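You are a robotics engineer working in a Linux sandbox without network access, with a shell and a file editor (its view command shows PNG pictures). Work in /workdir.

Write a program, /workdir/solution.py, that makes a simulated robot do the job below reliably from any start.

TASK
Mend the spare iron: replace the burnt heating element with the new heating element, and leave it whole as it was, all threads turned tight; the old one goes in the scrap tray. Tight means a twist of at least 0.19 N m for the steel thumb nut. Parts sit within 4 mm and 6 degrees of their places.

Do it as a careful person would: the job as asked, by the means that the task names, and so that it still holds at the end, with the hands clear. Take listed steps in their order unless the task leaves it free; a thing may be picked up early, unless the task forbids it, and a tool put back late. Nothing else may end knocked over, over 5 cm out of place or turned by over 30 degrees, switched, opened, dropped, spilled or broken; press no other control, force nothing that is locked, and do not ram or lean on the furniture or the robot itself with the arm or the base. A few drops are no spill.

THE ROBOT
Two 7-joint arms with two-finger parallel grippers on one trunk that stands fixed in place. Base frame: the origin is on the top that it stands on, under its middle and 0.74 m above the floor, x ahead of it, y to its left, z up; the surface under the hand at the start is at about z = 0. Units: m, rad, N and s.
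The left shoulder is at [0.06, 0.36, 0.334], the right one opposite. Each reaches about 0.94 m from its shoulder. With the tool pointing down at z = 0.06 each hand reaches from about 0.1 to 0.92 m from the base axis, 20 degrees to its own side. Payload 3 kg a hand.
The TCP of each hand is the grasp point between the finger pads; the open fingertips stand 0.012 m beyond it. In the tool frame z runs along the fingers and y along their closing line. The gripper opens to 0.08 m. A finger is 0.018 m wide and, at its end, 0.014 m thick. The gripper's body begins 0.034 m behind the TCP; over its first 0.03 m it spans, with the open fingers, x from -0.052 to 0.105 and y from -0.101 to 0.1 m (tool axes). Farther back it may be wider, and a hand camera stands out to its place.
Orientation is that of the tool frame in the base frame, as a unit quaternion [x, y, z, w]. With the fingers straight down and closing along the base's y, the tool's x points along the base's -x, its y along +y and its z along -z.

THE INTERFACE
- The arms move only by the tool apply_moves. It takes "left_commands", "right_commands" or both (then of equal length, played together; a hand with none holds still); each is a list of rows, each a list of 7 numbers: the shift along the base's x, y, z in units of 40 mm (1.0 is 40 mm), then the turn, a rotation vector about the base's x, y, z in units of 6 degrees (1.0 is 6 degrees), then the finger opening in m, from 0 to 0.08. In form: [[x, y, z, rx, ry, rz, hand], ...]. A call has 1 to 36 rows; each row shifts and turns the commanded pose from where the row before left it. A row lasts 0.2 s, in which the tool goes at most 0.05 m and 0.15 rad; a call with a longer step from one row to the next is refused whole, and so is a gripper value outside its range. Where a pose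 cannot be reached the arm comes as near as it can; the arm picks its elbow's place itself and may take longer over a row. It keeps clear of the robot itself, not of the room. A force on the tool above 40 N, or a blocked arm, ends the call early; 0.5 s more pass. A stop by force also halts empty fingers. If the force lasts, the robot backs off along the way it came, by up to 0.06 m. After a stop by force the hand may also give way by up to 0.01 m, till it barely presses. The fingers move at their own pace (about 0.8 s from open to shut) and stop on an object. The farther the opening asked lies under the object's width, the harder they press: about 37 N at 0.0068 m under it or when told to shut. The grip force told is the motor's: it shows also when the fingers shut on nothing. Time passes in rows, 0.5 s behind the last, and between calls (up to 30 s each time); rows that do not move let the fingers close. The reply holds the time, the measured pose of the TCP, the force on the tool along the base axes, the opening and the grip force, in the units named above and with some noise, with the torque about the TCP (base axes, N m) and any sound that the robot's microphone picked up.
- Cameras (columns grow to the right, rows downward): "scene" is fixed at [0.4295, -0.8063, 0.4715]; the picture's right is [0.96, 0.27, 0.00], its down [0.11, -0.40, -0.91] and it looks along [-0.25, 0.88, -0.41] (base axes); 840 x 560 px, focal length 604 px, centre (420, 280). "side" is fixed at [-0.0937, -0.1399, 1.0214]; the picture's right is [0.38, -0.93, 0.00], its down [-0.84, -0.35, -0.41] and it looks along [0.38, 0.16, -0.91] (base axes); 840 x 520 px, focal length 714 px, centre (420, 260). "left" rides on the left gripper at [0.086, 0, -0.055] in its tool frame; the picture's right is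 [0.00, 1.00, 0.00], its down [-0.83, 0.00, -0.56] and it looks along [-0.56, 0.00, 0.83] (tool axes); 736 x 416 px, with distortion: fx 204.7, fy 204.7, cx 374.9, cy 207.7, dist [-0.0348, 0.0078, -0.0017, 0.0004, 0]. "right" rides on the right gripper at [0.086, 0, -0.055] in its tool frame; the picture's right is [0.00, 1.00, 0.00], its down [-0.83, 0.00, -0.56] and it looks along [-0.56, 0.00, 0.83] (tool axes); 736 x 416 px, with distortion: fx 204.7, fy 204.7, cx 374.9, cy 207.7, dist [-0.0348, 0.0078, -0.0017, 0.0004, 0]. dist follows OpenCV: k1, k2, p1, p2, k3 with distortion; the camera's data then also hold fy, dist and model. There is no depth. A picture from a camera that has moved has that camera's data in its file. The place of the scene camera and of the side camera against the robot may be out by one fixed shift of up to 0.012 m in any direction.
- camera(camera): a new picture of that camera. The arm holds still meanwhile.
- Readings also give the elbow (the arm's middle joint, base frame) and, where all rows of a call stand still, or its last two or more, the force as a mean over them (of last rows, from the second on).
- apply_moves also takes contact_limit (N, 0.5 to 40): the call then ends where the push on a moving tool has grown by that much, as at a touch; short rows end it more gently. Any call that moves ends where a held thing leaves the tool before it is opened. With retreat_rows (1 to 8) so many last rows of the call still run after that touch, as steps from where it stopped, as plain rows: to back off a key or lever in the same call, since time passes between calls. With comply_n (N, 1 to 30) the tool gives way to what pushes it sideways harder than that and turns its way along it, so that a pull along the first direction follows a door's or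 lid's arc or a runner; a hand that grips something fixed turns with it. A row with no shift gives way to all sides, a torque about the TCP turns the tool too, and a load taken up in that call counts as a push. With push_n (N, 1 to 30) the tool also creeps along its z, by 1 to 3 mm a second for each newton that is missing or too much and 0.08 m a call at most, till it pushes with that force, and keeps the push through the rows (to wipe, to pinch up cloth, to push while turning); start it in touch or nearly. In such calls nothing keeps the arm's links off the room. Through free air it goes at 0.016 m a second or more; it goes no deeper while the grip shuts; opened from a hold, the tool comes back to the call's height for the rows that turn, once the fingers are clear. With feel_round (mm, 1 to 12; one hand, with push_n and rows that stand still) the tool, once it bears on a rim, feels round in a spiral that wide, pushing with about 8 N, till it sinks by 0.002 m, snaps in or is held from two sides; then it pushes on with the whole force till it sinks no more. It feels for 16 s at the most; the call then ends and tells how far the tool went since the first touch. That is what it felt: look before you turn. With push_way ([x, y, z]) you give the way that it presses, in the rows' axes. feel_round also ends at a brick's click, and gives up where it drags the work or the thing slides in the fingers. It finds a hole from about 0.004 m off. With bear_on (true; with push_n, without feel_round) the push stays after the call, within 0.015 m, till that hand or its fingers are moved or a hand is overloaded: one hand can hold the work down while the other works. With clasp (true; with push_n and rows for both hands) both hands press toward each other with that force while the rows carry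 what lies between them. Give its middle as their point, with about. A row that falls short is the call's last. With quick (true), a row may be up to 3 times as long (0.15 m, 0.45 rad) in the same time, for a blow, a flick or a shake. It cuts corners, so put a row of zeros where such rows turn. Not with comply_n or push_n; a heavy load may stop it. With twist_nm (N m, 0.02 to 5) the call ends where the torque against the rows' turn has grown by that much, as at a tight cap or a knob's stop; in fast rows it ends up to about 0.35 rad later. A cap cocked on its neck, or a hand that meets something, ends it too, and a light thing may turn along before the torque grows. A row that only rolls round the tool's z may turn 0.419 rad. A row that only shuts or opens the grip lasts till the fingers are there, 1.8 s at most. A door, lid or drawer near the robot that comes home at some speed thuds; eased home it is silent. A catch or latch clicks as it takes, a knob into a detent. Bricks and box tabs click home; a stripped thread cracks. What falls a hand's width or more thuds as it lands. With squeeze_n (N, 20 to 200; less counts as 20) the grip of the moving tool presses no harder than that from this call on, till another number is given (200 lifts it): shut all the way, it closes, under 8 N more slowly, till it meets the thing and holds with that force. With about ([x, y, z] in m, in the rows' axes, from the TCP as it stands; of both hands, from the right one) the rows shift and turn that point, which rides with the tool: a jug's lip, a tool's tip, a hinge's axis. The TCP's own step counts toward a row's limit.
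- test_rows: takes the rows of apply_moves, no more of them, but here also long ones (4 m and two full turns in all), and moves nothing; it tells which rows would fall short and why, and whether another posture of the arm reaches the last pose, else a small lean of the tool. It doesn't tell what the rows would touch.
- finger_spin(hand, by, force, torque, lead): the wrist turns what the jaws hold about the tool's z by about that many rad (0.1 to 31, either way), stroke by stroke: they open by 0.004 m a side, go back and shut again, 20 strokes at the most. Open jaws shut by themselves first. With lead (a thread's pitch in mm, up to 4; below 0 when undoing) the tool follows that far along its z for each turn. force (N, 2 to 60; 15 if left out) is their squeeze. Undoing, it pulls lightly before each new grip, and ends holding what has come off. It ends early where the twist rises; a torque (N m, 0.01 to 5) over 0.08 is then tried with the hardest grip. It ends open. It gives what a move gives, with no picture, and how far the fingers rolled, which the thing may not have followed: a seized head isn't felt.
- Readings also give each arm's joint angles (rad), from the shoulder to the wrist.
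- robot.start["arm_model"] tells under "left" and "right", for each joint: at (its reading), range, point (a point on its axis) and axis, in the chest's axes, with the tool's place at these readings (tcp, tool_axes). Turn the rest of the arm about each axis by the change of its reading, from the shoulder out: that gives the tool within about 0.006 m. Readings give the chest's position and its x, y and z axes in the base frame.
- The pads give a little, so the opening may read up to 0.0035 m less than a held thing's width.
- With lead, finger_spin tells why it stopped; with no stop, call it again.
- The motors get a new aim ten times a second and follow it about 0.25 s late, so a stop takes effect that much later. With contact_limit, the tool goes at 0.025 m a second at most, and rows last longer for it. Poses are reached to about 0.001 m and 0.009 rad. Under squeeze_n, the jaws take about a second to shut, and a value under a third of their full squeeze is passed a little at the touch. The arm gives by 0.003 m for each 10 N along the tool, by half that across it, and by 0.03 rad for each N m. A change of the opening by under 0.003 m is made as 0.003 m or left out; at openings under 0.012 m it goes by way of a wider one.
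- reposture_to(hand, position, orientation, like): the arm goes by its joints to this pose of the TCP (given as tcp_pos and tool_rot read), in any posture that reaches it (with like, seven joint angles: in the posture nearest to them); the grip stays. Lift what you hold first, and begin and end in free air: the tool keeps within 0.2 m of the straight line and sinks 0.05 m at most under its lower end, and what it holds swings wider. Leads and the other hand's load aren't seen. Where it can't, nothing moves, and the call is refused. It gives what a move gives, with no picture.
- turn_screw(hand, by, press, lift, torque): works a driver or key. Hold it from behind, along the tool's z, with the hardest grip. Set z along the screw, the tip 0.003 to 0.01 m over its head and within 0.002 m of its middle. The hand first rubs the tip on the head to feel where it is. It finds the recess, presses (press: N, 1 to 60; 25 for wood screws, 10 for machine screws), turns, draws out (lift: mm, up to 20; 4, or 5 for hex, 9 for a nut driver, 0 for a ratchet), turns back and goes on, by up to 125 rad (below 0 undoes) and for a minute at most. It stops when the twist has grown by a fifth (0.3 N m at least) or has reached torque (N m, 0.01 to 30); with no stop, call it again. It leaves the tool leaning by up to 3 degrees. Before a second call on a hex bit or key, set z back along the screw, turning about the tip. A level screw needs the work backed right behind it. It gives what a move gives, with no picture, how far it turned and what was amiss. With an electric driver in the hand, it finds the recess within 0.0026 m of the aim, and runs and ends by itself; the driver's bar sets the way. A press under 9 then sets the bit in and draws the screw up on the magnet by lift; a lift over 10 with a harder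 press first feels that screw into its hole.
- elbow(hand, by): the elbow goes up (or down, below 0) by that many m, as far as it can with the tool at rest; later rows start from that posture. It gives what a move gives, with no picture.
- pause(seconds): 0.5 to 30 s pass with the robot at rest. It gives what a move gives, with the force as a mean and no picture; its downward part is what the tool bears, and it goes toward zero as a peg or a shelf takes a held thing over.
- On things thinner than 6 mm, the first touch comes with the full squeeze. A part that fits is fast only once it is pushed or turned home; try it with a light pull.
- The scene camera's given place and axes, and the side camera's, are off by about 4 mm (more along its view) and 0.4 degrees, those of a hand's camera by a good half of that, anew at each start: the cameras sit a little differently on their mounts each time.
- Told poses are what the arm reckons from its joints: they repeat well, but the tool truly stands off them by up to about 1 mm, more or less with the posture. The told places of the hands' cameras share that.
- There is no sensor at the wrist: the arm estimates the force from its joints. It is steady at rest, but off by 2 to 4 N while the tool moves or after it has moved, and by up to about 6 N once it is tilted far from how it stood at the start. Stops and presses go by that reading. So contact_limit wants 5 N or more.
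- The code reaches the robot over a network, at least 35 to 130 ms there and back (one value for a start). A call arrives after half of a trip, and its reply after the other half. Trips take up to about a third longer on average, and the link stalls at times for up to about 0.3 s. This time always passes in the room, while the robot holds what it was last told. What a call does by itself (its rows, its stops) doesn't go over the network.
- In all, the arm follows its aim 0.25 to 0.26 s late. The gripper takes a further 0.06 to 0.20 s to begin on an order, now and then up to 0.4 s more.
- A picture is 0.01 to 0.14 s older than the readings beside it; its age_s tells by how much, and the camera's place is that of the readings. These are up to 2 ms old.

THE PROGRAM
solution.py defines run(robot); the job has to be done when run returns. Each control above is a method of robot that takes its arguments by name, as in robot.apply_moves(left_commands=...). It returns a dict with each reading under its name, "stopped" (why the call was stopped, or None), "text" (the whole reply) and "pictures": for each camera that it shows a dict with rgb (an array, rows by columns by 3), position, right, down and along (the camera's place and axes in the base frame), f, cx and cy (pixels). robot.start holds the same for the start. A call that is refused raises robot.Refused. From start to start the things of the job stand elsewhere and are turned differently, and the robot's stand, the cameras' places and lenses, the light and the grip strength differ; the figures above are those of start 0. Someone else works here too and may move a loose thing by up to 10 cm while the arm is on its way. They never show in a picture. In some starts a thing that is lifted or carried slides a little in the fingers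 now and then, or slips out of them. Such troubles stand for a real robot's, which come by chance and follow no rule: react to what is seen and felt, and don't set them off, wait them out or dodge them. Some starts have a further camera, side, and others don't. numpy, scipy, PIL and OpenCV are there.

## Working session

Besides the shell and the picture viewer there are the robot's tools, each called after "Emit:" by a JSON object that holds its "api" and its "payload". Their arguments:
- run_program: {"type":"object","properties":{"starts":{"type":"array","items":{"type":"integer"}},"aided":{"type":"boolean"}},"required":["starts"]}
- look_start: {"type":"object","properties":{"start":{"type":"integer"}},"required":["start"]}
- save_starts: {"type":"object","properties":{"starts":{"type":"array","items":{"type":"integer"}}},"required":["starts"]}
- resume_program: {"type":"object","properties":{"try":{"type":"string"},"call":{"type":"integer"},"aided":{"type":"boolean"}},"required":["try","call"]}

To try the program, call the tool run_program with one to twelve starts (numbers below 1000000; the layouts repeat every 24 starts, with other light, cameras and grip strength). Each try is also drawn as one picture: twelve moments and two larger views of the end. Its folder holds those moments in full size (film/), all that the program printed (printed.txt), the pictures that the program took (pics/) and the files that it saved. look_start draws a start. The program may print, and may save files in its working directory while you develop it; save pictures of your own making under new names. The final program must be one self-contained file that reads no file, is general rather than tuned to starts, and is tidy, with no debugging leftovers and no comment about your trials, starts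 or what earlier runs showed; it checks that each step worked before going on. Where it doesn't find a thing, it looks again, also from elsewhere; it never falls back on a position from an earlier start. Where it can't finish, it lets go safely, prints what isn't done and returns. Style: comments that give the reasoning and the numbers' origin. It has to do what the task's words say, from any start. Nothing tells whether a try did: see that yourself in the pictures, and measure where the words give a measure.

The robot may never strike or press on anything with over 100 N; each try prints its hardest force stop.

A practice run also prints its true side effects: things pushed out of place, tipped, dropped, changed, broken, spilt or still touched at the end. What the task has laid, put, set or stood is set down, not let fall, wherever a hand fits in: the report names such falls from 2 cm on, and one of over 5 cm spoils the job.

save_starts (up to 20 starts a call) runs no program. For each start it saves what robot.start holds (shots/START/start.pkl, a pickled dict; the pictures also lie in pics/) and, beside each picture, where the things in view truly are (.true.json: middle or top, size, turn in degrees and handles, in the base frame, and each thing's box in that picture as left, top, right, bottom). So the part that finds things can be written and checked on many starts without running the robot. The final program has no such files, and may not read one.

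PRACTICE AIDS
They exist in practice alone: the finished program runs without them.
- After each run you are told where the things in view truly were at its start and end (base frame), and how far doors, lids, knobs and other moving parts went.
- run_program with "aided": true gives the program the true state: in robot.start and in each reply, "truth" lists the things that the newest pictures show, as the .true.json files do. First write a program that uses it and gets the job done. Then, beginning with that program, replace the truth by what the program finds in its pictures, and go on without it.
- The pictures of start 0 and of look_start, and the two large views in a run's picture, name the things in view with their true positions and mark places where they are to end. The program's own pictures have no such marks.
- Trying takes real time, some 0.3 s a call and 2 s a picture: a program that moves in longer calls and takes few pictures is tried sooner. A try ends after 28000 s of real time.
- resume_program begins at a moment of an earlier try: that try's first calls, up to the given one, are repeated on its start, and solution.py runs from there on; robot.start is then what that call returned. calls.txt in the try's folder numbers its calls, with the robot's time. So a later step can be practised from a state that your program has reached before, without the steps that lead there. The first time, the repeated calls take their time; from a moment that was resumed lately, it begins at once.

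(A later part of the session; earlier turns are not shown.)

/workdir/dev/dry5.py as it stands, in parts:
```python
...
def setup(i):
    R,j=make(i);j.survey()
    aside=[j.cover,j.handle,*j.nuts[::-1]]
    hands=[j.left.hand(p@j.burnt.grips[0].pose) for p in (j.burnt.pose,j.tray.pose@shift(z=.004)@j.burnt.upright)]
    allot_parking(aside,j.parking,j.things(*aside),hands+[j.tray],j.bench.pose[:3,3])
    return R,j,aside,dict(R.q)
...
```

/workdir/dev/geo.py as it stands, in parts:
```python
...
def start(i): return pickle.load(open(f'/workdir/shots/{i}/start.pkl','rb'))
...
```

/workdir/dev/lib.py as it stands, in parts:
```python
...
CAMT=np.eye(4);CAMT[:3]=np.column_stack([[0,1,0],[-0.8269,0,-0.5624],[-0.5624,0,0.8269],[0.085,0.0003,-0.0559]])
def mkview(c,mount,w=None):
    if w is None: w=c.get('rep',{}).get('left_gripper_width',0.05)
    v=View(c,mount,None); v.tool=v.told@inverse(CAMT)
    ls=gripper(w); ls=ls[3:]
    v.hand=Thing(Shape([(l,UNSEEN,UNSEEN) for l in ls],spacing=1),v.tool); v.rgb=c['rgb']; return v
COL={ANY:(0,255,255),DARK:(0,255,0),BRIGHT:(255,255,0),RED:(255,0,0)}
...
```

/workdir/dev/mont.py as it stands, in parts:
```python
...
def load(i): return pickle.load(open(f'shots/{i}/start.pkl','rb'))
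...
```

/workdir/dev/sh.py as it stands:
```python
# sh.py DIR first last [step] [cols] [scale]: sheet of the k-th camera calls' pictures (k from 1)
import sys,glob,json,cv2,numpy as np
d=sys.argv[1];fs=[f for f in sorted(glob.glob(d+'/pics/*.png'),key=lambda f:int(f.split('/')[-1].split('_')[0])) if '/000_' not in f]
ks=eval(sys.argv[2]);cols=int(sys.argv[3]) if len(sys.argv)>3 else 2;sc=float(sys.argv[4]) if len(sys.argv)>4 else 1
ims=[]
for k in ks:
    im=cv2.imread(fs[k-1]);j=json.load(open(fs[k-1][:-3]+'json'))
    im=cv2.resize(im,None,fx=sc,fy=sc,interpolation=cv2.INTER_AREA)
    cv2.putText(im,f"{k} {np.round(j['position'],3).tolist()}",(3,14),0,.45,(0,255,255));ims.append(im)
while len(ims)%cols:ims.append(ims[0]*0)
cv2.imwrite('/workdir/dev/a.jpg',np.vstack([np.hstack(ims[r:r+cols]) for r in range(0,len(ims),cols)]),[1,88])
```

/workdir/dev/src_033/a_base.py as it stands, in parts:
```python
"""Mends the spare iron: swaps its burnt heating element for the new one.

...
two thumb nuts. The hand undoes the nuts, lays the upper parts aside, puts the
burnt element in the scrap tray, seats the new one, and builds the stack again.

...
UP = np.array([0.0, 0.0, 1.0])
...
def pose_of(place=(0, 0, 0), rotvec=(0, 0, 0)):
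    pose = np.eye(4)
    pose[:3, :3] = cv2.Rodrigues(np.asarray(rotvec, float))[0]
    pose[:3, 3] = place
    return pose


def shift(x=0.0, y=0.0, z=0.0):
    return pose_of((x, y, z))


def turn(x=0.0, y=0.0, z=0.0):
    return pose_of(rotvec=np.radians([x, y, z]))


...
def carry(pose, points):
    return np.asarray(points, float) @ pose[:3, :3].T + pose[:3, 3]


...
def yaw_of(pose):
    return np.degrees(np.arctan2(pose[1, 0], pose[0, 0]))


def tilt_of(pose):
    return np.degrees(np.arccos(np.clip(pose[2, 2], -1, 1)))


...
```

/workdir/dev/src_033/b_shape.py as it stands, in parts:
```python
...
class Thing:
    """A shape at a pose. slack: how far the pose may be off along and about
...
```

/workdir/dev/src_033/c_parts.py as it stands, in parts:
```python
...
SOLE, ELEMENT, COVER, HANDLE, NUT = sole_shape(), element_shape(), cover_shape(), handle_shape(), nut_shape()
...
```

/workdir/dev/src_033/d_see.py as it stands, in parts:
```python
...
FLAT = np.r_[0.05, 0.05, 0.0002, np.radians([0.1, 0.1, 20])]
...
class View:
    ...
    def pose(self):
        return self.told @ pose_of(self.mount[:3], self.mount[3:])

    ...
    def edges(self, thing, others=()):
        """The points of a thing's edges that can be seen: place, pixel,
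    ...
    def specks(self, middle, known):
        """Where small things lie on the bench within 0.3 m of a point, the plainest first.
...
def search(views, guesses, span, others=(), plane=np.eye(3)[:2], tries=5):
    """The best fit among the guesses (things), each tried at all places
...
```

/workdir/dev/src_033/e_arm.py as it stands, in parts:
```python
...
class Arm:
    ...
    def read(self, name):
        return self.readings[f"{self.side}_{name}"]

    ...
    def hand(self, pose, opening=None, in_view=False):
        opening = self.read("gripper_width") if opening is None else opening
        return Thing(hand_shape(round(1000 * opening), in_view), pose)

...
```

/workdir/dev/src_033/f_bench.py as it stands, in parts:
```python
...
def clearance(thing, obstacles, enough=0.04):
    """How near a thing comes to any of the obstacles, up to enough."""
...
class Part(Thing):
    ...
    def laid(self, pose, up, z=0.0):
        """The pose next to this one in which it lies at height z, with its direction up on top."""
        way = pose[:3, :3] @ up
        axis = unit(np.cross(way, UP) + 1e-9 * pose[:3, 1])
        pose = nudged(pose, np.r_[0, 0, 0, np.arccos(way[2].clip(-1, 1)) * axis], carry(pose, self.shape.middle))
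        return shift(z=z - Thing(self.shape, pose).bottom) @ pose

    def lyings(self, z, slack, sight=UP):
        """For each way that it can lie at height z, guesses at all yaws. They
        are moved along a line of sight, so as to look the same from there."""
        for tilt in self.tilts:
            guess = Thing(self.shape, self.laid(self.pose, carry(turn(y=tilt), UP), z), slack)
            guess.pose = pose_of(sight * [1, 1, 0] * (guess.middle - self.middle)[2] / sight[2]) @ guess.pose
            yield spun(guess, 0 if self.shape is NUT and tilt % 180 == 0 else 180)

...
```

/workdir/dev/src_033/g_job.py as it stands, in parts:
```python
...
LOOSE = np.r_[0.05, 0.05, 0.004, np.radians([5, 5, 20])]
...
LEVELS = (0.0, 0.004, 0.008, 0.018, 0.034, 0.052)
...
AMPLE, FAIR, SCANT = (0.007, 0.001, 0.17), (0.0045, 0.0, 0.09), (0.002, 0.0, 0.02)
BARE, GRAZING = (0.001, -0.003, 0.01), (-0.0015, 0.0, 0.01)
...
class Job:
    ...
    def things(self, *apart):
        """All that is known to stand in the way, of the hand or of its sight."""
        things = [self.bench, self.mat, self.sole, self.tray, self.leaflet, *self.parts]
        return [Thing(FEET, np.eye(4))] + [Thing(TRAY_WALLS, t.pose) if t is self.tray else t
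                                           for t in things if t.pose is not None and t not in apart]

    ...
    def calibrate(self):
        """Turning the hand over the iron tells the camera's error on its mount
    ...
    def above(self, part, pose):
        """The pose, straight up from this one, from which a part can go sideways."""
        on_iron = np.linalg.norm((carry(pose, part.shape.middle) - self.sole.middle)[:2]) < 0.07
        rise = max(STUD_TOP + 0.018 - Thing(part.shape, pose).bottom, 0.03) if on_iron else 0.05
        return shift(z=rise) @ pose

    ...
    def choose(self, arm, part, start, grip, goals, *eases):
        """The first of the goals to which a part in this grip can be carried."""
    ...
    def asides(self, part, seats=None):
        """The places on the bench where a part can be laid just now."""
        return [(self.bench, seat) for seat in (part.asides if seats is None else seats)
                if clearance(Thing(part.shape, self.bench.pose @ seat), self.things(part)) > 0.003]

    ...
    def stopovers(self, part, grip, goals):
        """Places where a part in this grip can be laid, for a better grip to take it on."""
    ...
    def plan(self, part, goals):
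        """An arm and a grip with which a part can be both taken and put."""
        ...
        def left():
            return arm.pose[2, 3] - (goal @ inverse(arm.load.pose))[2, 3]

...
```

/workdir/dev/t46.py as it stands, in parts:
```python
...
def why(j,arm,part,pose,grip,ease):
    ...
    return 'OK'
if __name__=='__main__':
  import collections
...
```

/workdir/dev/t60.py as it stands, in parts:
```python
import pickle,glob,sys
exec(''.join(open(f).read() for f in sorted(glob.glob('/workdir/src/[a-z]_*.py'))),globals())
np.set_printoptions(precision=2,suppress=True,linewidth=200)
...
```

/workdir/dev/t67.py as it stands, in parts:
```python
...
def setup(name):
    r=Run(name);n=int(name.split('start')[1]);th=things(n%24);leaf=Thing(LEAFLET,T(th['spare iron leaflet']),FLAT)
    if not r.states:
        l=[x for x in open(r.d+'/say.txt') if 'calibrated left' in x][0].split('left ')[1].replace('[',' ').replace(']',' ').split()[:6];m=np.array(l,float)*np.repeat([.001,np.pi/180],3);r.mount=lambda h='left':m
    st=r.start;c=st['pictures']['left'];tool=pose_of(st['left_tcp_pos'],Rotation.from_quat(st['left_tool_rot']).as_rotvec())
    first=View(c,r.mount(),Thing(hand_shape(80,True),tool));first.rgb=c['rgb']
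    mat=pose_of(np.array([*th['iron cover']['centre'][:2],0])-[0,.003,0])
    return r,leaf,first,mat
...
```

View /workdir/dev/a.jpg

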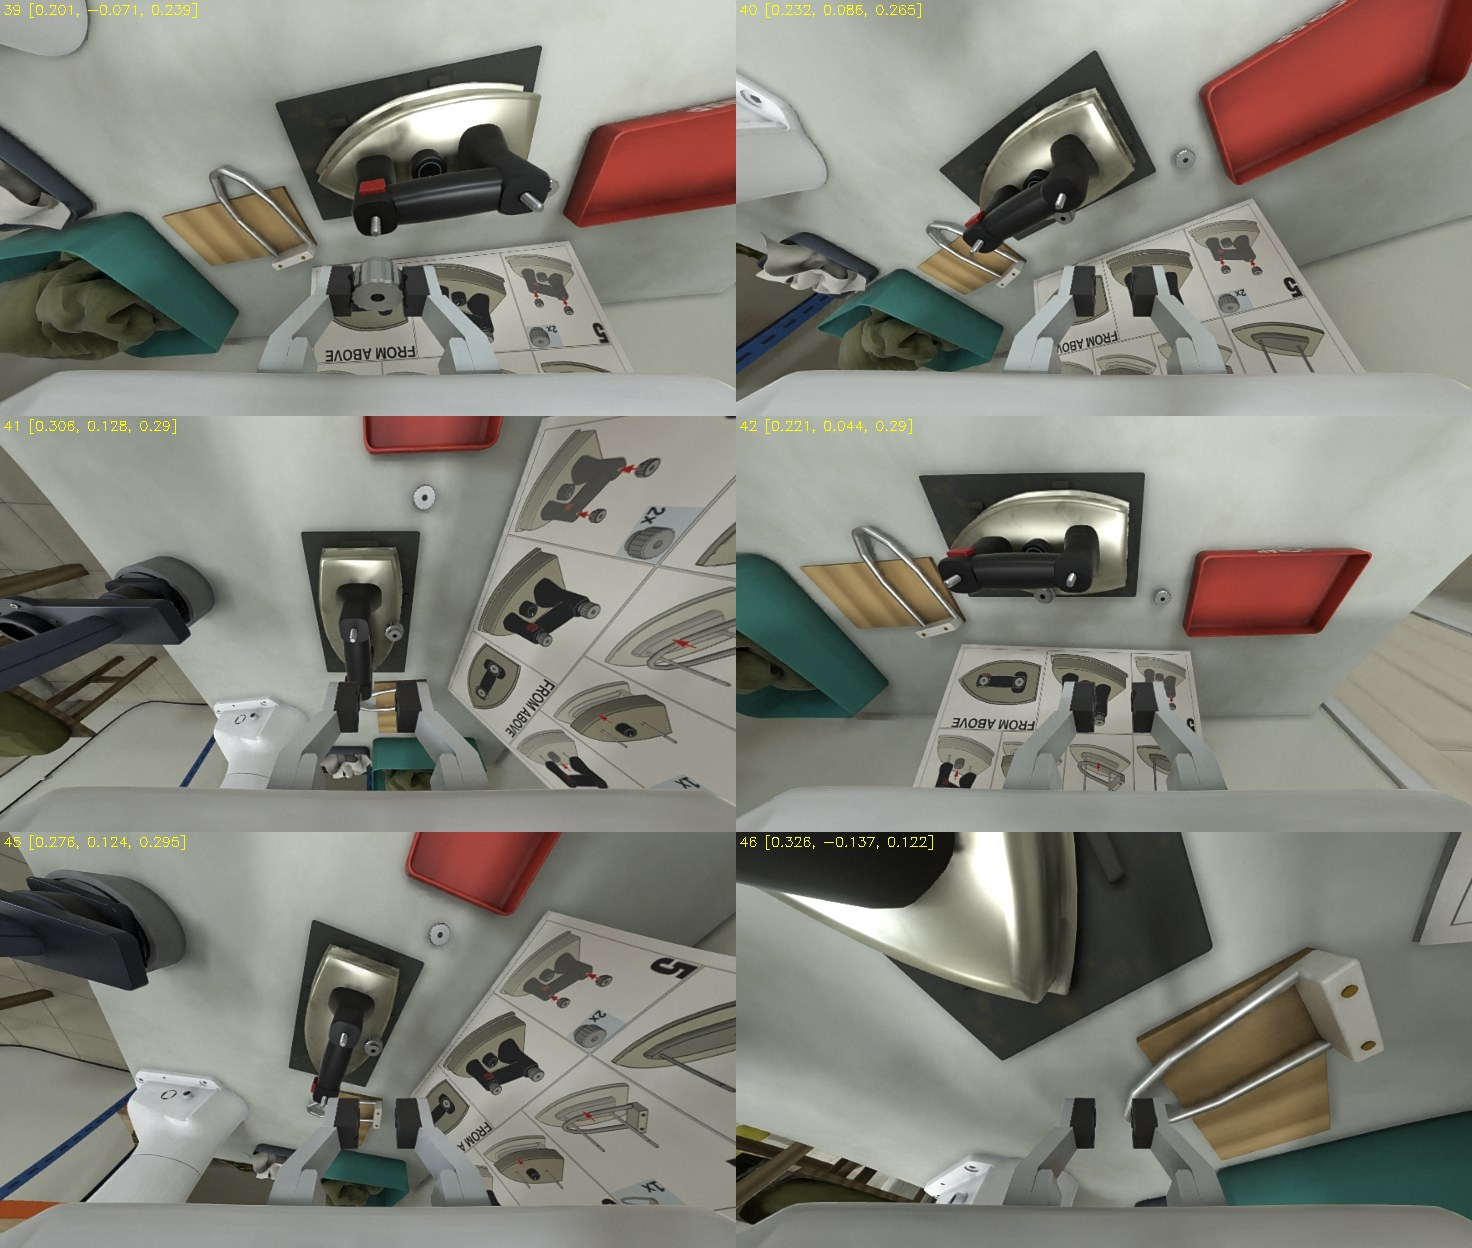

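```bash
cd /workdir/dev; cat > t70.py <<'E'
from dry5 import *
import collections
src=open('t46.py').read();exec(src[src.index('def why'):src.index('if __name__')],globals())
np.set_printoptions(precision=3,suppress=True,linewidth=200)
def c113():
    R,j,aside,q=setup(17)
    j.nuts[0].pose=j.bench.pose@j.nuts[0].asides[0]
    n=j.nuts[1];p=n.laid(n.upright,-UP+[1e-3,0,0],0.052);n.pose=pose_of(np.r_[.330,-.040,0]-carry(p,n.shape.middle)*[1,1,0])@p
    return j,n,j.asides(n)
def c127():
    R,j,aside,q=setup(7)
    for p in aside[1:]: p.pose=j.bench.pose@p.asides[0]
    j.burnt.pose=j.tray.pose@shift(z=.004)@j.burnt.upright;j.new.pose=j.sole.pose
    h=j.handle;print('parked',h.middle,yaw_of(h.pose),[n.middle for n in j.nuts])
    h.pose=shift(.547,.246)@turn(z=5)@h.upright
    return j,h,[(j.sole,h.seat)]
if __name__=='__main__':
  for c in (c113,c127):
    j,part,goals=c();gs=part.grips+part.makeshifts
    print(part.name,part.middle,'iron',j.sole.pose[:3,3],'leaflet',j.leaflet.pose[:3,3])
    for arm in (j.left,j.right):
        w=[why(j,arm,part,part.pose,g,GRAZING) for g in gs]
        for sl in sorted({round(g.slant) for g in gs}):
            d=dict(collections.Counter(x for x,g in zip(w,gs) if round(g.slant)==sl))
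            if set(d)!={'floor'}:print('  ',arm.side,sl,d)
E
OMP_NUM_THREADS=1 python3 t70.py
```

```text
front nut [ 0.33 -0.04  0.06] iron [ 0.285 -0.05   0.   ] leaflet [ 0.562 -0.026  0.   ]
   left 90 {'floor': 21, 'mast': 3}
   left 110 {'floor': 16, 'sole': 3, 'q6': 1, 'q5': 2, 'handle': 1, 'OK': 1, 'leaflet': 4, 'q3': 2, 'mast': 2}
   left 130 {'q7': 5, 'sole': 13, 'q6': 2, 'q5': 2, 'handle': 4, 'OK': 6}
   left 152 {'q6': 6, 'sole': 18, 'OK': 6, 'q7': 2}
   left 180 {'handle': 6, 'q7': 2, 'sole': 8}
   right 90 {'floor': 21, 'mast': 3}
   right 110 {'floor': 16, 'sole': 5, 'mast': 1, 'handle': 2, 'OK': 1, 'leaflet': 4, 'q5': 3}
   right 130 {'q7': 5, 'sole': 13, 'handle': 4, 'OK': 6, 'q5': 4}
   right 152 {'q6': 8, 'sole': 15, 'q7': 3, 'OK': 6}
   right 180 {'handle': 7, 'sole': 7, 'q7': 2}
parked [0.475 0.33  0.037] 29.999999999999996 [array([0.235, 0.075, 0.009]), array([0.385, 0.33 , 0.009])]
handle [0.547 0.246 0.037] iron [ 0.235 -0.15   0.   ] leaflet [ 0.505 -0.214  0.   ]
   left 0 {'room': 2}
   left 20 {'room': 4}
   right 0 {'q7': 1, 'room': 1}
   right 20 {'room': 2, 'noik': 2}
```

```bash
cd /workdir/dev; grep -n camera ../runs/033_start127/calls.txt | wc -l; python3 - <<'E'
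import glob,json,numpy as np
fs=[f for f in sorted(glob.glob('data/033_127/pics/*.json'),key=lambda f:int(f.split('/')[-1].split('_')[0])) if '/000_' not in f]
for k,f in enumerate(fs,1):
    if 40<k<125: print(k,np.round(json.load(open(f))['position'],2).tolist(),end=' ')
E
```

```text
152
41 [0.32, -0.18, 0.2] 42 [0.27, -0.26, 0.2] 43 [0.32, -0.17, 0.21] 44 [0.27, -0.26, 0.2] 45 [0.32, -0.17, 0.21] 46 [0.27, -0.26, 0.21] 47 [0.32, -0.17, 0.24] 48 [0.39, 0.41, 0.12] 49 [0.39, 0.41, 0.11] 50 [0.24, -0.05, 0.22] 51 [0.23, -0.05, 0.17] 52 [0.23, -0.05, 0.28] 53 [0.49, 0.41, 0.17] 54 [0.49, 0.41, 0.17] 55 [0.19, -0.07, 0.17] 56 [0.18, -0.07, 0.12] 57 [0.18, -0.07, 0.27] 58 [0.5, 0.21, 0.16] 59 [0.51, 0.21, 0.15] 60 [0.2, -0.06, 0.18] 61 [0.19, -0.06, 0.13] 62 [0.19, -0.06, 0.27] 63 [0.31, 0.22, 0.16] 64 [0.31, 0.22, 0.16] 65 [0.24, -0.06, 0.25] 66 [0.15, -0.15, 0.25] 67 [0.17, -0.1, 0.25] 68 [0.25, -0.18, 0.24] 69 [0.34, -0.1, 0.25] 70 [0.3, -0.4, 0.17] 71 [0.3, -0.4, 0.12] 72 [0.3, -0.4, 0.17] 73 [0.25, -0.33, 0.16] 74 [0.26, -0.33, 0.16] 75 [0.32, -0.29, 0.18] 76 [0.26, -0.52, 0.18] 77 [0.26, -0.33, 0.17] 78 [0.26, -0.33, 0.12] 79 [0.26, -0.33, 0.26] 80 [0.27, -0.29, 0.18] 81 [0.33, -0.52, 0.18] 82 [0.28, -0.32, 0.17] 83 [0.27, -0.32, 0.11] 84 [0.27, -0.32, 0.16] 85 [0.18, -0.06, 0.26] 86 [0.29, -0.33, 0.15] 87 [0.29, -0.33, 0.14] 88 [0.3, -0.33, 0.18] 89 [0.26, -0.45, 0.18] 90 [0.31, -0.33, 0.17] 91 [0.31, -0.33, 0.12] 92 [0.31, -0.33, 0.17] 93 [0.19, -0.06, 0.27] 94 [0.19, -0.06, 0.27] 95 [0.19, -0.06, 0.15] 96 [0.19, -0.06, 0.17] 97 [0.23, -0.06, 0.25] 98 [0.15, -0.15, 0.25] 99 [0.5, 0.21, 0.16] 100 [0.5, 0.21, 0.11] 101 [0.5, 0.21, 0.16] 102 [0.18, -0.07, 0.26] 103 [0.18, -0.07, 0.26] 104 [0.18, -0.07, 0.22] 105 [0.18, -0.07, 0.2] 106 [0.18, -0.07, 0.13] 107 [0.18, -0.07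, 0.16] 108 [0.23, -0.06, 0.25] 109 [0.15, -0.15, 0.25] 110 [0.49, 0.41, 0.17] 111 [0.49, 0.41, 0.27] 112 [0.52, 0.36, 0.2] 113 [0.47, 0.29, 0.2] 114 [0.47, 0.29, 0.27] 115 [0.44, 0.28, 0.2] 116 [0.47, 0.2, 0.2] 117 [0.47, 0.2, 0.27] 118 [0.46, 0.25, 0.2] 119 [0.47, 0.16, 0.2] 120 [0.47, 0.16, 0.27] 121 [0.47, 0.2, 0.2] 122 [0.44, 0.21, 0.2] 123 [0.44, 0.21, 0.27] 124 [0.47, 0.2, 0.2] 
```

```bash
cd /workdir/dev; cat > t71.py <<'E'
from t70 import *
j,part,goals=c113();gs=part.grips+part.makeshifts
for ease in (AMPLE,SCANT,GRAZING):
  for arm in (j.left,):
    w=[why(j,arm,part,part.pose,g,ease) for g in gs];ok=[i for i,x in enumerate(w) if x=='OK']
    print(ease,[(i,round(gs[i].slant)) for i in ok])
for i in ok:
    g=gs[i];so=j.stopovers(part,g,goals);high=j.above(part,part.pose)@g.pose;low=part.pose@g.pose
    print(i,round(g.slant),len(so),[bool(j.choose(arm,part,high,g,so,e)) for e in (SCANT,GRAZING)],low[:3,2],{getattr(t,'name','room'):round(1000*clearance(arm.hand(low,g.opening),[t]),1) for t in j.things(part) if clearance(arm.hand(low,g.opening),[t])<.01})
try: print(j.plan(part,goals),j.out)
except Trouble as e: print(e)
E
OMP_NUM_THREADS=1 python3 t71.py; python3 - <<'E'
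import glob,json,numpy as np
fs=[f for f in sorted(glob.glob('data/033_113/pics/*.json'),key=lambda f:int(f.split('/')[-1].split('_')[0])) if '/000_' not in f]
cs=[l.split()[:2] for l in open('../runs/033_start113/calls.txt') if 'camera' in l]
for k,f in enumerate(fs,1):
    if 39<k<100: print(k,cs[k-1][1][:-2],np.round(json.load(open(f))['position'],2).tolist(),end=' | ')
E
```

```text
(0.007, 0.001, 0.17) []
(0.002, 0.0, 0.02) [(268, 152), (269, 152), (270, 152), (271, 152)]
(-0.0015, 0.0, 0.01) [(203, 110), (236, 130), (237, 130), (238, 130), (239, 130), (240, 130), (241, 130), (268, 152), (269, 152), (270, 152), (271, 152), (272, 152), (273, 152)]
203 110 257 [True, True] [-0.664 -0.664 -0.342] {'leaflet': np.float64(0.6), 'handle': np.float64(5.0), 'cover': np.float64(-0.1), 'burnt element': np.float64(8.6)}
236 130 145 [True, True] [-0.708 -0.293 -0.643] {'handle': np.float64(8.3), 'cover': np.float64(1.6)}
237 130 145 [True, True] [-0.708 -0.293 -0.643] {'handle': np.float64(8.3), 'cover': np.float64(1.6)}
238 130 145 [True, True] [-0.766 -0.    -0.643] {'handle': np.float64(9.9), 'cover': np.float64(1.6)}
239 130 145 [True, True] [-0.766 -0.    -0.643] {'handle': np.float64(9.9), 'cover': np.float64(1.6)}
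240 130 145 [True, True] [-0.708  0.293 -0.643] {'cover': np.float64(1.5)}
241 130 145 [True, True] [-0.708  0.293 -0.643] {'cover': np.float64(1.5)}
268 152 305 [True, True] [-0.434 -0.18  -0.883] {'handle': np.float64(2.2), 'cover': np.float64(2.6)}
269 152 305 [True, True] [-0.434 -0.18  -0.883] {'handle': np.float64(2.2), 'cover': np.float64(2.6)}
270 152 305 [True, True] [-0.469 -0.    -0.883] {'handle': np.float64(8.4), 'cover': np.float64(2.6)}
271 152 305 [True, True] [-0.469 -0.    -0.883] {'handle': np.float64(8.4), 'cover': np.float64(2.6)}
272 152 305 [True, True] [-0.434  0.18  -0.883] {'handle': np.float64(1.5), 'cover': np.float64(2.6)}
273 152 305 [True, True] [-0.434  0.18  -0.883] {'handle': np.float64(1.5), 'cover': np.float64(2.6)}
(<dry.Arm object at 0x7f4cd80d4980>, <dry.Grip object at 0x7f4cd5d6b9a0>) ['f:l268']
40 849 [0.23, 0.09, 0.27] | 41 852 [0.31, 0.13, 0.29] | 42 857 [0.22, 0.04, 0.29] | 43 872 [0.22, 0.04, 0.29] | 44 875 [0.22, 0.04, 0.3] | 45 878 [0.28, 0.12, 0.3] | 46 885 [0.33, -0.14, 0.12] | 47 890 [0.18, -0.06, 0.26] | 48 912 [0.28, -0.04, 0.3] | 49 921 [0.37, 0.1, 0.3] | 50 927 [0.37, -0.01, 0.3] | 51 928 [0.37, -0.01, 0.3] | 52 938 [0.44, 0.04, 0.3] | 53 942 [0.43, 0.1, 0.3] | 54 950 [0.43, -0.01, 0.3] | 55 960 [0.55, 0.16, 0.3] | 56 965 [0.54, -0.07, 0.3] | 57 966 [0.54, -0.07, 0.3] | 58 976 [0.33, 0.24, 0.3] | 59 980 [0.39, 0.32, 0.3] | 60 987 [0.39, 0.16, 0.3] | 61 998 [0.48, 0.29, 0.3] | 62 1003 [0.36, 0.16, 0.16] | 63 1005 [0.4, 0.15, 0.12] | 64 1037 [0.54, 0.24, 0.3] | 65 1038 [0.54, 0.24, 0.3] | 66 1046 [0.16, 0.16, 0.3] | 67 1050 [0.26, 0.3, 0.3] | 68 1057 [0.22, 0.06, 0.3] | 69 1068 [0.36, 0.28, 0.3] | 70 1072 [0.37, 0.09, 0.3] | 71 1073 [0.37, 0.09, 0.3] | 72 1085 [0.05, 0.04, 0.3] | 73 1094 [0.24, -0.14, 0.12] | 74 1100 [0.32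, -0.28, 0.12] | 75 1129 [0.13, 0.15, 0.3] | 76 1137 [0.14, -0.02, 0.3] | 77 1146 [0.15, 0.1, 0.3] | 78 1152 [0.2, -0.06, 0.3] | 79 1153 [0.2, -0.06, 0.3] | 80 1163 [0.11, -0.15, 0.3] | 81 1168 [0.2, -0.05, 0.21] | 82 1172 [0.17, -0.17, 0.21] | 83 1199 [0.16, -0.07, 0.3] | 84 1208 [0.26, -0.21, 0.3] | 85 1213 [0.14, 0.03, 0.21] | 86 1218 [0.13, 0.07, 0.12] | 87 1245 [0.2, -0.05, 0.21] | 88 1250 [0.13, -0.1, 0.16] | 89 1281 [0.13, -0.1, 0.26] | 90 1284 [0.17, -0.08, 0.27] | 91 1291 [0.13, -0.15, 0.17] | 92 1322 [0.13, -0.15, 0.27] | 93 1325 [0.18, -0.16, 0.22] | 94 1327 [0.17, -0.12, 0.22] | 95 1356 [0.17, -0.12, 0.27] | 96 1359 [0.18, -0.07, 0.27] | 97 1364 [0.21, -0.18, 0.22] | 98 1390 [0.21, -0.18, 0.27] | 99 1393 [0.17, -0.1, 0.22] | 
```

```bash
cd /workdir; cat src/d_see.py; cd dev; python3 sh.py data/033_113 '[44,47,85,86,87,88,90,91]' 2 0.9
```

```text
# ---------------------------------------------------------------------------
# Seeing. A thing is found by laying its edges over the pictures: a coarse
# search over place and yaw, then a least-squares fit to the nearest edges.
# ---------------------------------------------------------------------------

# Slack of a thing that lies flat on something of known height.
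FLAT = np.r_[0.05, 0.05, 0.0002, np.radians([0.1, 0.1, 20])]
# The stated error of a hand camera on its mount, with some room to spare.
MOUNT = np.r_[0.003, 0.003, 0.004, np.radians([0.5, 0.5, 0.5])]
# The colour whose fall marks each look, as weights of red, green, blue.
HUES = np.array([[0, 0, 0], [-1, -1, -1], [1, 1, 1], [3, -3, 0]]) / 3
# Contrast is taken as a share of the brightness, so that it is the same in
# shade; BLACK is added to that, or the grain of dark things would count.
BLACK = 25
FAINT = 0.02      # contrast per pixel that just stands clear of the grain


class View:
    """A hand camera's picture. mount is that camera's error on its mount,
    shared by all its views; hand is the gripper, which hides part of it."""

    def __init__(self, picture, mount, hand):
        self.told = np.eye(4)
        self.told[:3] = np.column_stack([picture[k] for k in ("right", "down", "along", "position")])
        self.mount, self.hand = mount, hand
        self.focal = np.array([picture["f"], picture.get("fy", picture["f"])])
        self.centre = np.array([picture["cx"], picture["cy"]])
        self.lens = picture.get("dist", np.zeros(5))
        self.colour = cv2.GaussianBlur(picture["rgb"].astype(np.float32), (0, 0), 0.6)
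        self.size = np.array(self.colour.shape[1::-1])
        self.fields = {}

    @property
    def pose(self):
        return self.told @ pose_of(self.mount[:3], self.mount[3:])

    def from_tool(self):
        """The same view in the tool frame, for what the hand holds."""
        view = copy.copy(self)
        view.told, view.hand = inverse(self.hand.pose) @ self.told, Thing(self.hand.shape, np.eye(4))
        return view

    def project(self, points):
        """Pixels of points; what is out of view comes out negative."""
        x, y, z = np.moveaxis(carry(inverse(self.pose), points), -1, 0)
        x, y = x / np.maximum(z, 0.005), y / np.maximum(z, 0.005)
        k1, k2, p1, p2, k3 = self.lens
        r2 = x * x + y * y
        grow = 1 + r2 * (k1 + r2 * (k2 + r2 * k3))
        bent = np.stack([x * grow + 2 * p1 * x * y + p2 * (r2 + 2 * x * x),
                         y * grow + 2 * p2 * x * y + p1 * (r2 + 2 * y * y)], axis=-1)
        pixels = bent * self.focal + self.centre
        inside = (z > 0.005) & (r2 < 6) & np.all((pixels > 3) & (pixels < self.size - 4), axis=-1)
        return np.where(inside[..., None], pixels, -1e3)

    def looks(self, thing):
        """What each point of a thing's edges looks like from here."""
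        shape = thing.shape
        sight = carry(inverse(thing.pose), self.pose[:3, 3]) - shape.points
        front1, front2 = dot(sight, shape.n1) > 0, dot(sight, shape.n2) > 0
        return np.where(front1 != front2, shape.outline, np.where(front1, shape.crease, UNSEEN))

    def edges(self, thing, others=()):
        """The points of a thing's edges that can be seen: place, pixel,
        outward way in the picture, look, and length in pixels."""
        shape, eye, look = thing.shape, self.pose[:3, 3], self.looks(thing)
        pick = np.flatnonzero(look != UNSEEN)
        pick = pick[self.project(carry(thing.pose, shape.points[pick]))[:, 0] > 0]
        for cover in (self.hand, thing, *others):
            pick = pick[~cover.hides(eye, carry(thing.pose, shape.points[pick]))]
        points = carry(thing.pose, shape.points[pick])
        pixels = self.project(points)
        along, out = (self.project(points + 1e-5 * way[pick] @ thing.pose[:3, :3].T) - pixels
                      for way in (shape.along, unit(shape.out)))
        normal = unit(along[:, ::-1] * [1, -1])
        normal *= np.where(dot(normal, out) < 0, -1, 1)[:, None]
        length = np.linalg.norm(along, axis=1) * 1e5 * shape.length[pick]
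        return points, pixels, normal, look[pick], np.minimum(length, 4)

    def nearest_edges(self, pixels, normal, look, reach):
        """How far out the best edge within reach lies, and its strength."""
        steps = np.arange(-2 * reach - 2, 2 * reach + 3) / 2
        profile = 0
        for aside in (-1, 0, 1):
            grid = (pixels + aside * normal[:, ::-1] * [1, -1])[:, None] + steps[:, None] * normal[:, None]
            profile += cv2.remap(self.colour, grid.astype(np.float32), None, cv2.INTER_CUBIC,
                                 borderMode=cv2.BORDER_REPLICATE) / 3
        fall = profile[:, :-2] - profile[:, 2:]
        strength = np.where((look == ANY)[:, None], np.sqrt(np.mean(fall ** 2, axis=2)),
                            dot(fall, HUES[look][:, None]))
        before, here, after = strength[:, :-2], strength[:, 1:-1], strength[:, 2:]
        peak = np.where((here >= before) & (here > after), here, 0).clip(0)
        peak /= profile[:, 2:-2].mean(axis=2) + BLACK
        # Of two edges, the nearer wins unless it is much the weaker.
        best = np.argmax(np.sqrt(peak) * np.exp(-0.7 * (steps[2:-2] / reach) ** 2), axis=1)
        a, b, c, peak = (v[np.arange(len(best)), best] for v in (before, here, after, peak))
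        between = np.clip(0.5 * (a - c) / np.minimum(a - 2 * b + c, -1e-9), -0.5, 0.5)
        return steps[2:-2][best] + between / 2, peak

    def field(self, blur):
        """Edge directions at twice their angle, so that light-to-dark and
        dark-to-light agree and clutter cancels; blurred for a coarse search."""
        if blur not in self.fields:
            level = np.log(self.colour + BLACK)
            gx, gy = (cv2.Sobel(level, cv2.CV_32F, *d, scale=1 / 8) for d in ((1, 0), (0, 1)))
            field = np.dstack([np.mean(gx * gx - gy * gy, axis=2), np.mean(2 * gx * gy, axis=2)])
            field /= np.mean(gx * gx + gy * gy, axis=2, keepdims=True) + FAINT ** 2
            self.fields[blur] = cv2.GaussianBlur(field, (0, 0), blur)
        return self.fields[blur]

    def agreement(self, thing, offsets, blur):
        """How well a thing's edges lie along those of the picture, for each
        of many shifts. Seventy points tell enough, and keep it quick."""
        shape = thing.shape
        pick = np.flatnonzero(self.looks(thing) != UNSEEN)
        pick = pick[~thing.hides(self.pose[:3, 3], carry(thing.pose, shape.points[pick]))]
        if not len(pick):
            return np.zeros(len(offsets))
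        run = np.cumsum(shape.length[pick])
        pick = pick[np.searchsorted(run, (np.arange(70) + 0.5) / 70 * run[-1])]
        points = carry(thing.pose, shape.points[pick]) + offsets[:, None]
        pixels = self.project(points)
        x, y = np.moveaxis(self.project(points + 1e-4 * shape.along[pick] @ thing.pose[:3, :3].T) - pixels, -1, 0)
        field = cv2.remap(self.field(blur), pixels.astype(np.float32), None, cv2.INTER_NEAREST)
        return np.mean((field[..., 0] * (y * y - x * x) - field[..., 1] * 2 * x * y) / (x * x + y * y + 1e-12), axis=1)

    def specks(self, middle, known):
        """Where small things lie on the bench within 0.3 m of a point, the plainest first.
        A nut is as grey as the bench, so the far bolder edges of known things are blanked out."""
        cell = 0.0015
        ticks = np.arange(-200, 200) * cell
        grid = np.dstack([*np.meshgrid(middle[0] + ticks, middle[1] + ticks), np.zeros((400, 400))])
        pixels = self.project(grid).astype(np.float32)
        colour = np.log(cv2.remap(self.colour, pixels, None, cv2.INTER_LINEAR) + BLACK)
        level, free = colour.mean(axis=2), pixels[::2, ::2, 0] > 0
        # The spare part board is not looked for, but its wood is yellower than the rest.
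        yellow = colour[::2, ::2, 1] - colour[::2, ::2, 2]
        free &= yellow < np.median(yellow[free]) + 0.18
        for thing in (self.hand, *known):
            free[free] = ~thing.hides(self.pose[:3, 3], grid[::2, ::2][free])
        gx, gy = (cv2.Sobel(level, cv2.CV_32F, *d, scale=1 / 8) for d in ((1, 0), (0, 1)))
        weight = cv2.erode(np.kron(free, np.ones((2, 2))), np.ones((9, 9))) / (gx * gx + gy * gy + FAINT ** 2)
        edges = np.dstack([gx * gx + gy * gy, gx * gx - gy * gy, 2 * gx * gy]) * weight[..., None]
        within, around = (cv2.GaussianBlur(edges, (0, 0), reach / cell) for reach in (0.009, 0.025))
        # Edges that run every way within a nut's radius, and few round about.
        # Nuts give 0.28 to 0.45, the corners of other things mostly under 0.2.
        score = within[..., 0] - np.hypot(within[..., 1], within[..., 2]) - around[..., 0]
        peak = (score == cv2.dilate(score, np.ones((15, 15)))) & (score > 0.2)
        return grid[peak][np.argsort(-score[peak])]


def fit(views, things, others=(), reaches=(6, 4, 3, 2, 2), mount=False):
    """Moves things, within their slack, onto the edges in the views, and
    sets their match. With mount, the camera's error is found as well."""
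    slack = np.concatenate([t.slack for t in things] + [MOUNT])
    pivots = [t.middle if t.pivot is None else t.pivot for t in things]
    moved = np.concatenate([np.zeros(6 * len(things)), views[0].mount])
    free = slice(None) if mount else slice(-6)
    for reach in reaches:
        rows, offsets, weights, owners, lengths = [], [], [], [], []
        for view in views:
            camera = view.pose
            for k, thing in enumerate(things):
                rest = [t for t in (*things, *others) if t is not thing]
                points, pixels, normal, look, length = view.edges(thing, rest)
                if not len(points):
                    continue
                offset, strength = view.nearest_edges(pixels, normal, look, reach)
                # Pixels outward for each metre that a point moves.
                pull = np.column_stack([dot(view.project(points + 1e-5 * way) - pixels, normal)
                                        for way in np.eye(3)]) * 1e5
                pull[np.abs(pull).max(axis=1) > 1e5] = 0
                row = np.zeros((len(points), len(slack)))
                row[:, 6 * k:6 * k + 6] = np.hstack([pull, np.cross(points - pivots[k], pull)])
                row[:, -6:-3] = -pull @ camera[:3, :3]
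                row[:, -3:] = -np.cross(points - camera[:3, 3], pull) @ camera[:3, :3]
                rows.append(row[:, free])
                offsets.append(offset)
                weights.append(strength ** 4 / (strength ** 4 + FAINT ** 4))
                lengths.append(length)
                owners.append(np.full(len(points), k))
        if not rows:
            for thing in things:
                thing.seen = thing.match = 0.0
            return
        rows, offsets, weights, owners, lengths = map(
            np.concatenate, (rows, offsets, weights, owners, lengths))
        miss = offsets
        for scale in (1.0, 0.5, 0.3, 0.25):
            # Edges that disagree with the rest lose their say. Eight pixels
            # of edge count as one measure that is good to a pixel.
            say = weights * lengths / 8 / (1 + (miss / (scale * reach)) ** 2) ** 2
            step = np.linalg.solve((rows.T * say) @ rows + np.diag(slack[free] ** -2.0),
                                   rows.T @ (say * offsets) - (moved / slack ** 2)[free])
            miss = offsets - rows @ step
        moved[free] += step
        if mount:
            views[0].mount[:] = moved[-6:]
        for k, thing in enumerate(things):
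            thing.pose = nudged(thing.pose, step[6 * k:6 * k + 6], pivots[k])
            own = lengths * (owners == k)
            thing.seen = own.sum()
            thing.match = np.sum(own * weights * np.exp(-(miss / 1.2) ** 2)) / (own.sum() + 10)


def climb(views, thing, hops):
    """A fit may settle on the wrong edges, a few pixels from the right ones.
    So the two best fits are begun anew from ever shorter hops aside."""

    def fitted(pose):
        guess = Thing(thing.shape, pose, thing.slack, thing.pivot)
        fit(views, [guess])
        return guess

    fits = [fitted(thing.pose)]
    for scale in (1, 1, 0.5, 0.25):
        fits += [fitted(pose_of(*np.split(scale * hop, 2)) @ best.pose) for best in fits[:2] for hop in hops]
        fits.sort(key=lambda guess: -guess.match)
    return fits[0]


def spun(thing, most=180):
    """Copies of a thing turned about the upright, so finely that its ends move by
    9 mm or 15 degrees at most from one to the next; the thing as it is comes first."""
    step = min(0.009 / thing.shape.radius, 0.26)
    count = int(np.radians(most) / step)
    return [Thing(thing.shape, nudged(thing.pose, np.r_[0, 0, 0, k * step * UP], thing.middle), thing.slack)
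            for k in sorted(range(-count, count + 1), key=abs)]


def search(views, guesses, span, others=(), plane=np.eye(3)[:2], tries=5):
    """The best fit among the guesses (things), each tried at all places
    within span in a plane. The first guess is also fitted as it stands."""
    first = guesses[0]
    step = np.clip(min(span / 8, first.shape.radius / 6), 0.001, 0.007)
    steps = np.arange(-int(span / step), int(span / step) + 1) * step
    grid = np.stack(np.meshgrid(steps, steps), axis=-1).reshape(-1, 2)
    offsets = grid[np.linalg.norm(grid, axis=1) <= span] @ plane
    scores = 0
    for view in views:
        blur = np.clip(0.6 * step * view.focal[0] / np.linalg.norm(first.middle - view.pose[:3, 3]), 1, 5)
        scores = scores + np.array([view.agreement(guess, offsets, round(2 * blur) / 2) for guess in guesses])
    best = np.unravel_index(np.argsort(-scores, axis=None)[:400], scores.shape)
    # Where a twin is known to lie, a fit would only find that.
    found, places = [], [carry(twin.pose, twin.shape.probes) for twin in others if twin.shape is first.shape]
    for guess, offset in [(first, np.zeros(3))] + [(guesses[g], offsets[o]) for g, o in zip(*best)]:
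        thing = Thing(guess.shape, pose_of(offset) @ guess.pose, guess.slack, guess.pivot)
        place = carry(thing.pose, thing.shape.probes)
        if all(np.linalg.norm(place - other, axis=1).max() > 0.12 * thing.shape.radius + 0.002 for other in places):
            fit(views, [thing], others)
            found.append(thing)
            places.append(place)
            if len(found) > tries:
                break
    # A fit that is half out of view matches more easily, so it counts for less.
    return max(found, key=lambda thing: thing.match * thing.seen ** 0.3)
```

View /workdir/dev/a.jpg

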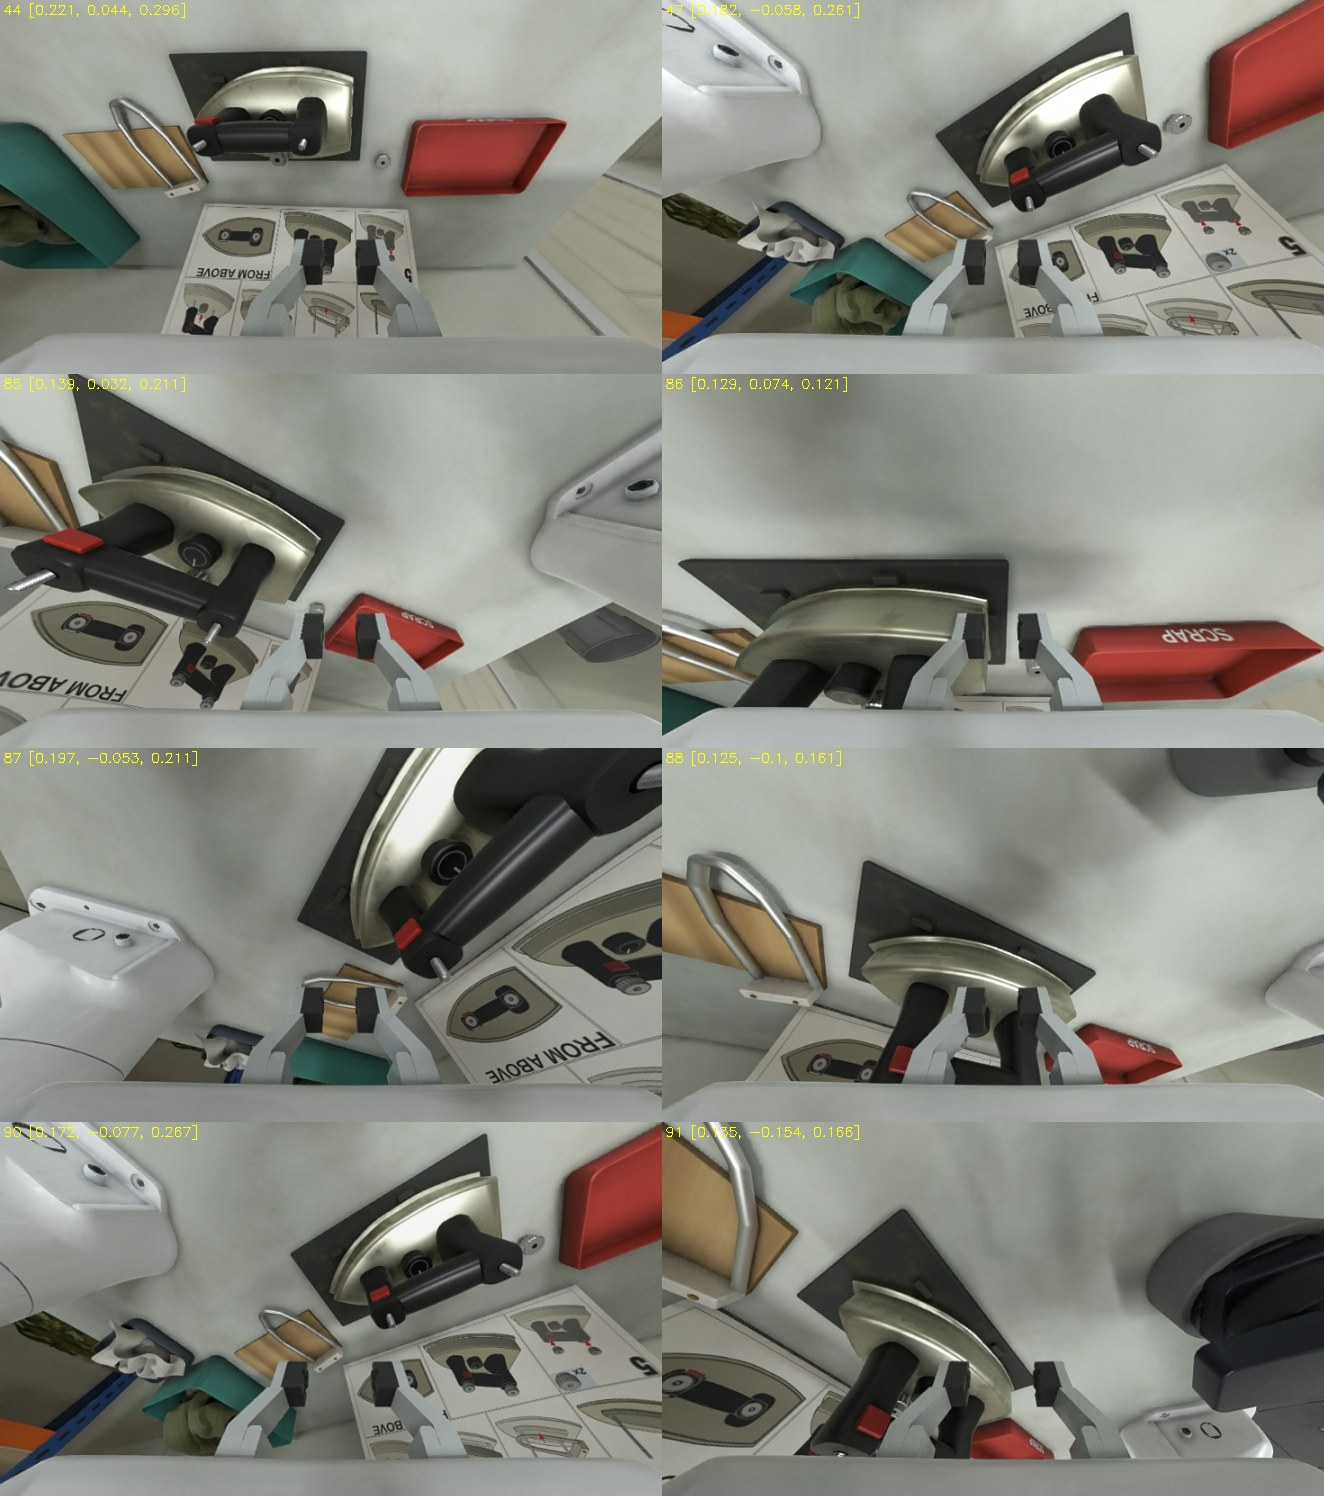

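```bash
cd /workdir/dev
cat > t72.py <<'E'
import sys,glob,json,time
sys.path.insert(0,'/workdir/dev')
from lib import CAMT,COL
from geo import start,things
exec(''.join(open(f).read() for f in sorted(glob.glob('/workdir/src/[a-z]_*.py'))),globals())
s=open('/workdir/dev/lib.py').read();exec(s[s.index('def mkview'):],globals())
np.set_printoptions(precision=3,suppress=True,linewidth=200)
T=lambda t:pose_of((*t['centre'][:2],0))@turn(z=t['yaw']+90)
def load(d,layout):
    fs=[f for f in sorted(glob.glob(d+'/pics/*.png'),key=lambda f:int(f.split('/')[-1].split('_')[0])) if '/000_' not in f]
    class Rb: pass
    Rb.start=start(layout);j=Job(Rb);j.arm=j.left;th=things(layout)
    def V(k,w=.03):
        c=json.load(open(fs[k-1][:-3]+'json'));c['rgb']=cv2.imread(fs[k-1])[:,:,::-1];return mkview(c,j.left.mount,w)
    j.mat.pose=pose_of(np.array([*th['iron cover']['centre'][:2],0])-[0,.003,0])
    for t in (j.sole,*j.nuts,j.handle,j.cover,j.burnt): t.pose=j.mat.pose@t.seat
    j.bench.pose=pose_of(j.mat.pose[:3,3]);j.round_views=lambda y:[V(k,.08) for k in (2,3,4)];j.calibrate();j.burnt.pose=j.sole.pose
    j.tray.pose=T(th['scrap tray']);j.leaflet.pose=T(th['spare iron leaflet']);j.new.pose=T(th['heating element'])@shift(z=0.008)@j.new.upright
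    return j,V
def c113():
    j,V=load('/workdir/dev/data/033_113',17)
    n=j.nuts[0];n.pose=shift(.38,.115)@n.upright
    f=search([V(41),V(42)],[Thing(NUT,n.pose,FLAT)],.05,j.things(n));n.pose=f.pose
    return j,V
def close(j,part,views,sight):
    ways=[way for z in LEVELS for slack in (FLAT,LOOSE) for way in part.lyings(z,slack,sight)]
    fits=[search(views,way,0.012,j.things(part),tries=3) for way in ways+[[Thing(part.shape,part.pose,LOOSE)]]]
    return sorted(fits,key=lambda t:-(t.match+0.03*(t.slack is FLAT)))
if __name__=='__main__':
    j,V=c113();n=j.nuts[1];print(j.mat.match,j.nuts[0].middle)
    for ks,at in (((87,88),(.235,-.075,.01)),((90,91),(.25,-.08,.06)),((93,94),(.25,-.09,.06)),((41,45),(.33,-.04,.06))):
        n.pose=pose_of(np.array(at)-NUT.middle);vs=[V(k) for k in ks]
        for f in close(j,n,vs,n.middle-vs[0].pose[:3,3])[:3]:
            full=sum(v.edges(f)[4].sum() for v in vs)
            print(ks,f.middle,'tilt %.0f match %.2f seen %.0f of %.0f clear %.1f'%(tilt_of(f.pose),f.match,f.seen,full,1000*clearance(f,j.things(n))))
E
OMP_NUM_THREADS=1 python3 t72.py
```

```text
0.9784336207008756 [0.36  0.118 0.009]
(87, 88) [ 0.246 -0.077  0.012] tilt 52 match 0.70 seen 69 of 285 clear -7.5
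(87, 88) [ 0.238 -0.064  0.01 ] tilt 51 match 0.70 seen 103 of 283 clear -3.4
(87, 88) [ 0.243 -0.077  0.008] tilt 0 match 0.65 seen 30 of 325 clear -1.0
(90, 91) [ 0.255 -0.081  0.047] tilt 90 match 0.51 seen 152 of 324 clear -16.4
(90, 91) [ 0.256 -0.071  0.065] tilt 90 match 0.50 seen 331 of 330 clear 0.4
(90, 91) [ 0.257 -0.071  0.064] tilt 90 match 0.53 seen 326 of 331 clear -0.7
(93, 94) [ 0.247 -0.091  0.064] tilt 52 match 0.49 seen 324 of 324 clear 1.1
(93, 94) [ 0.255 -0.083  0.047] tilt 90 match 0.46 seen 146 of 304 clear -16.4
(93, 94) [ 0.255 -0.083  0.047] tilt 91 match 0.47 seen 148 of 303 clear -16.4
(41, 45) [ 0.331 -0.039  0.061] tilt 180 match 0.82 seen 263 of 261 clear -0.0
(41, 45) [ 0.331 -0.039  0.061] tilt 179 match 0.82 seen 260 of 260 clear 0.0
(41, 45) [ 0.33  -0.037  0.06 ] tilt 1 match 0.71 seen 218 of 218 clear -0.4
```

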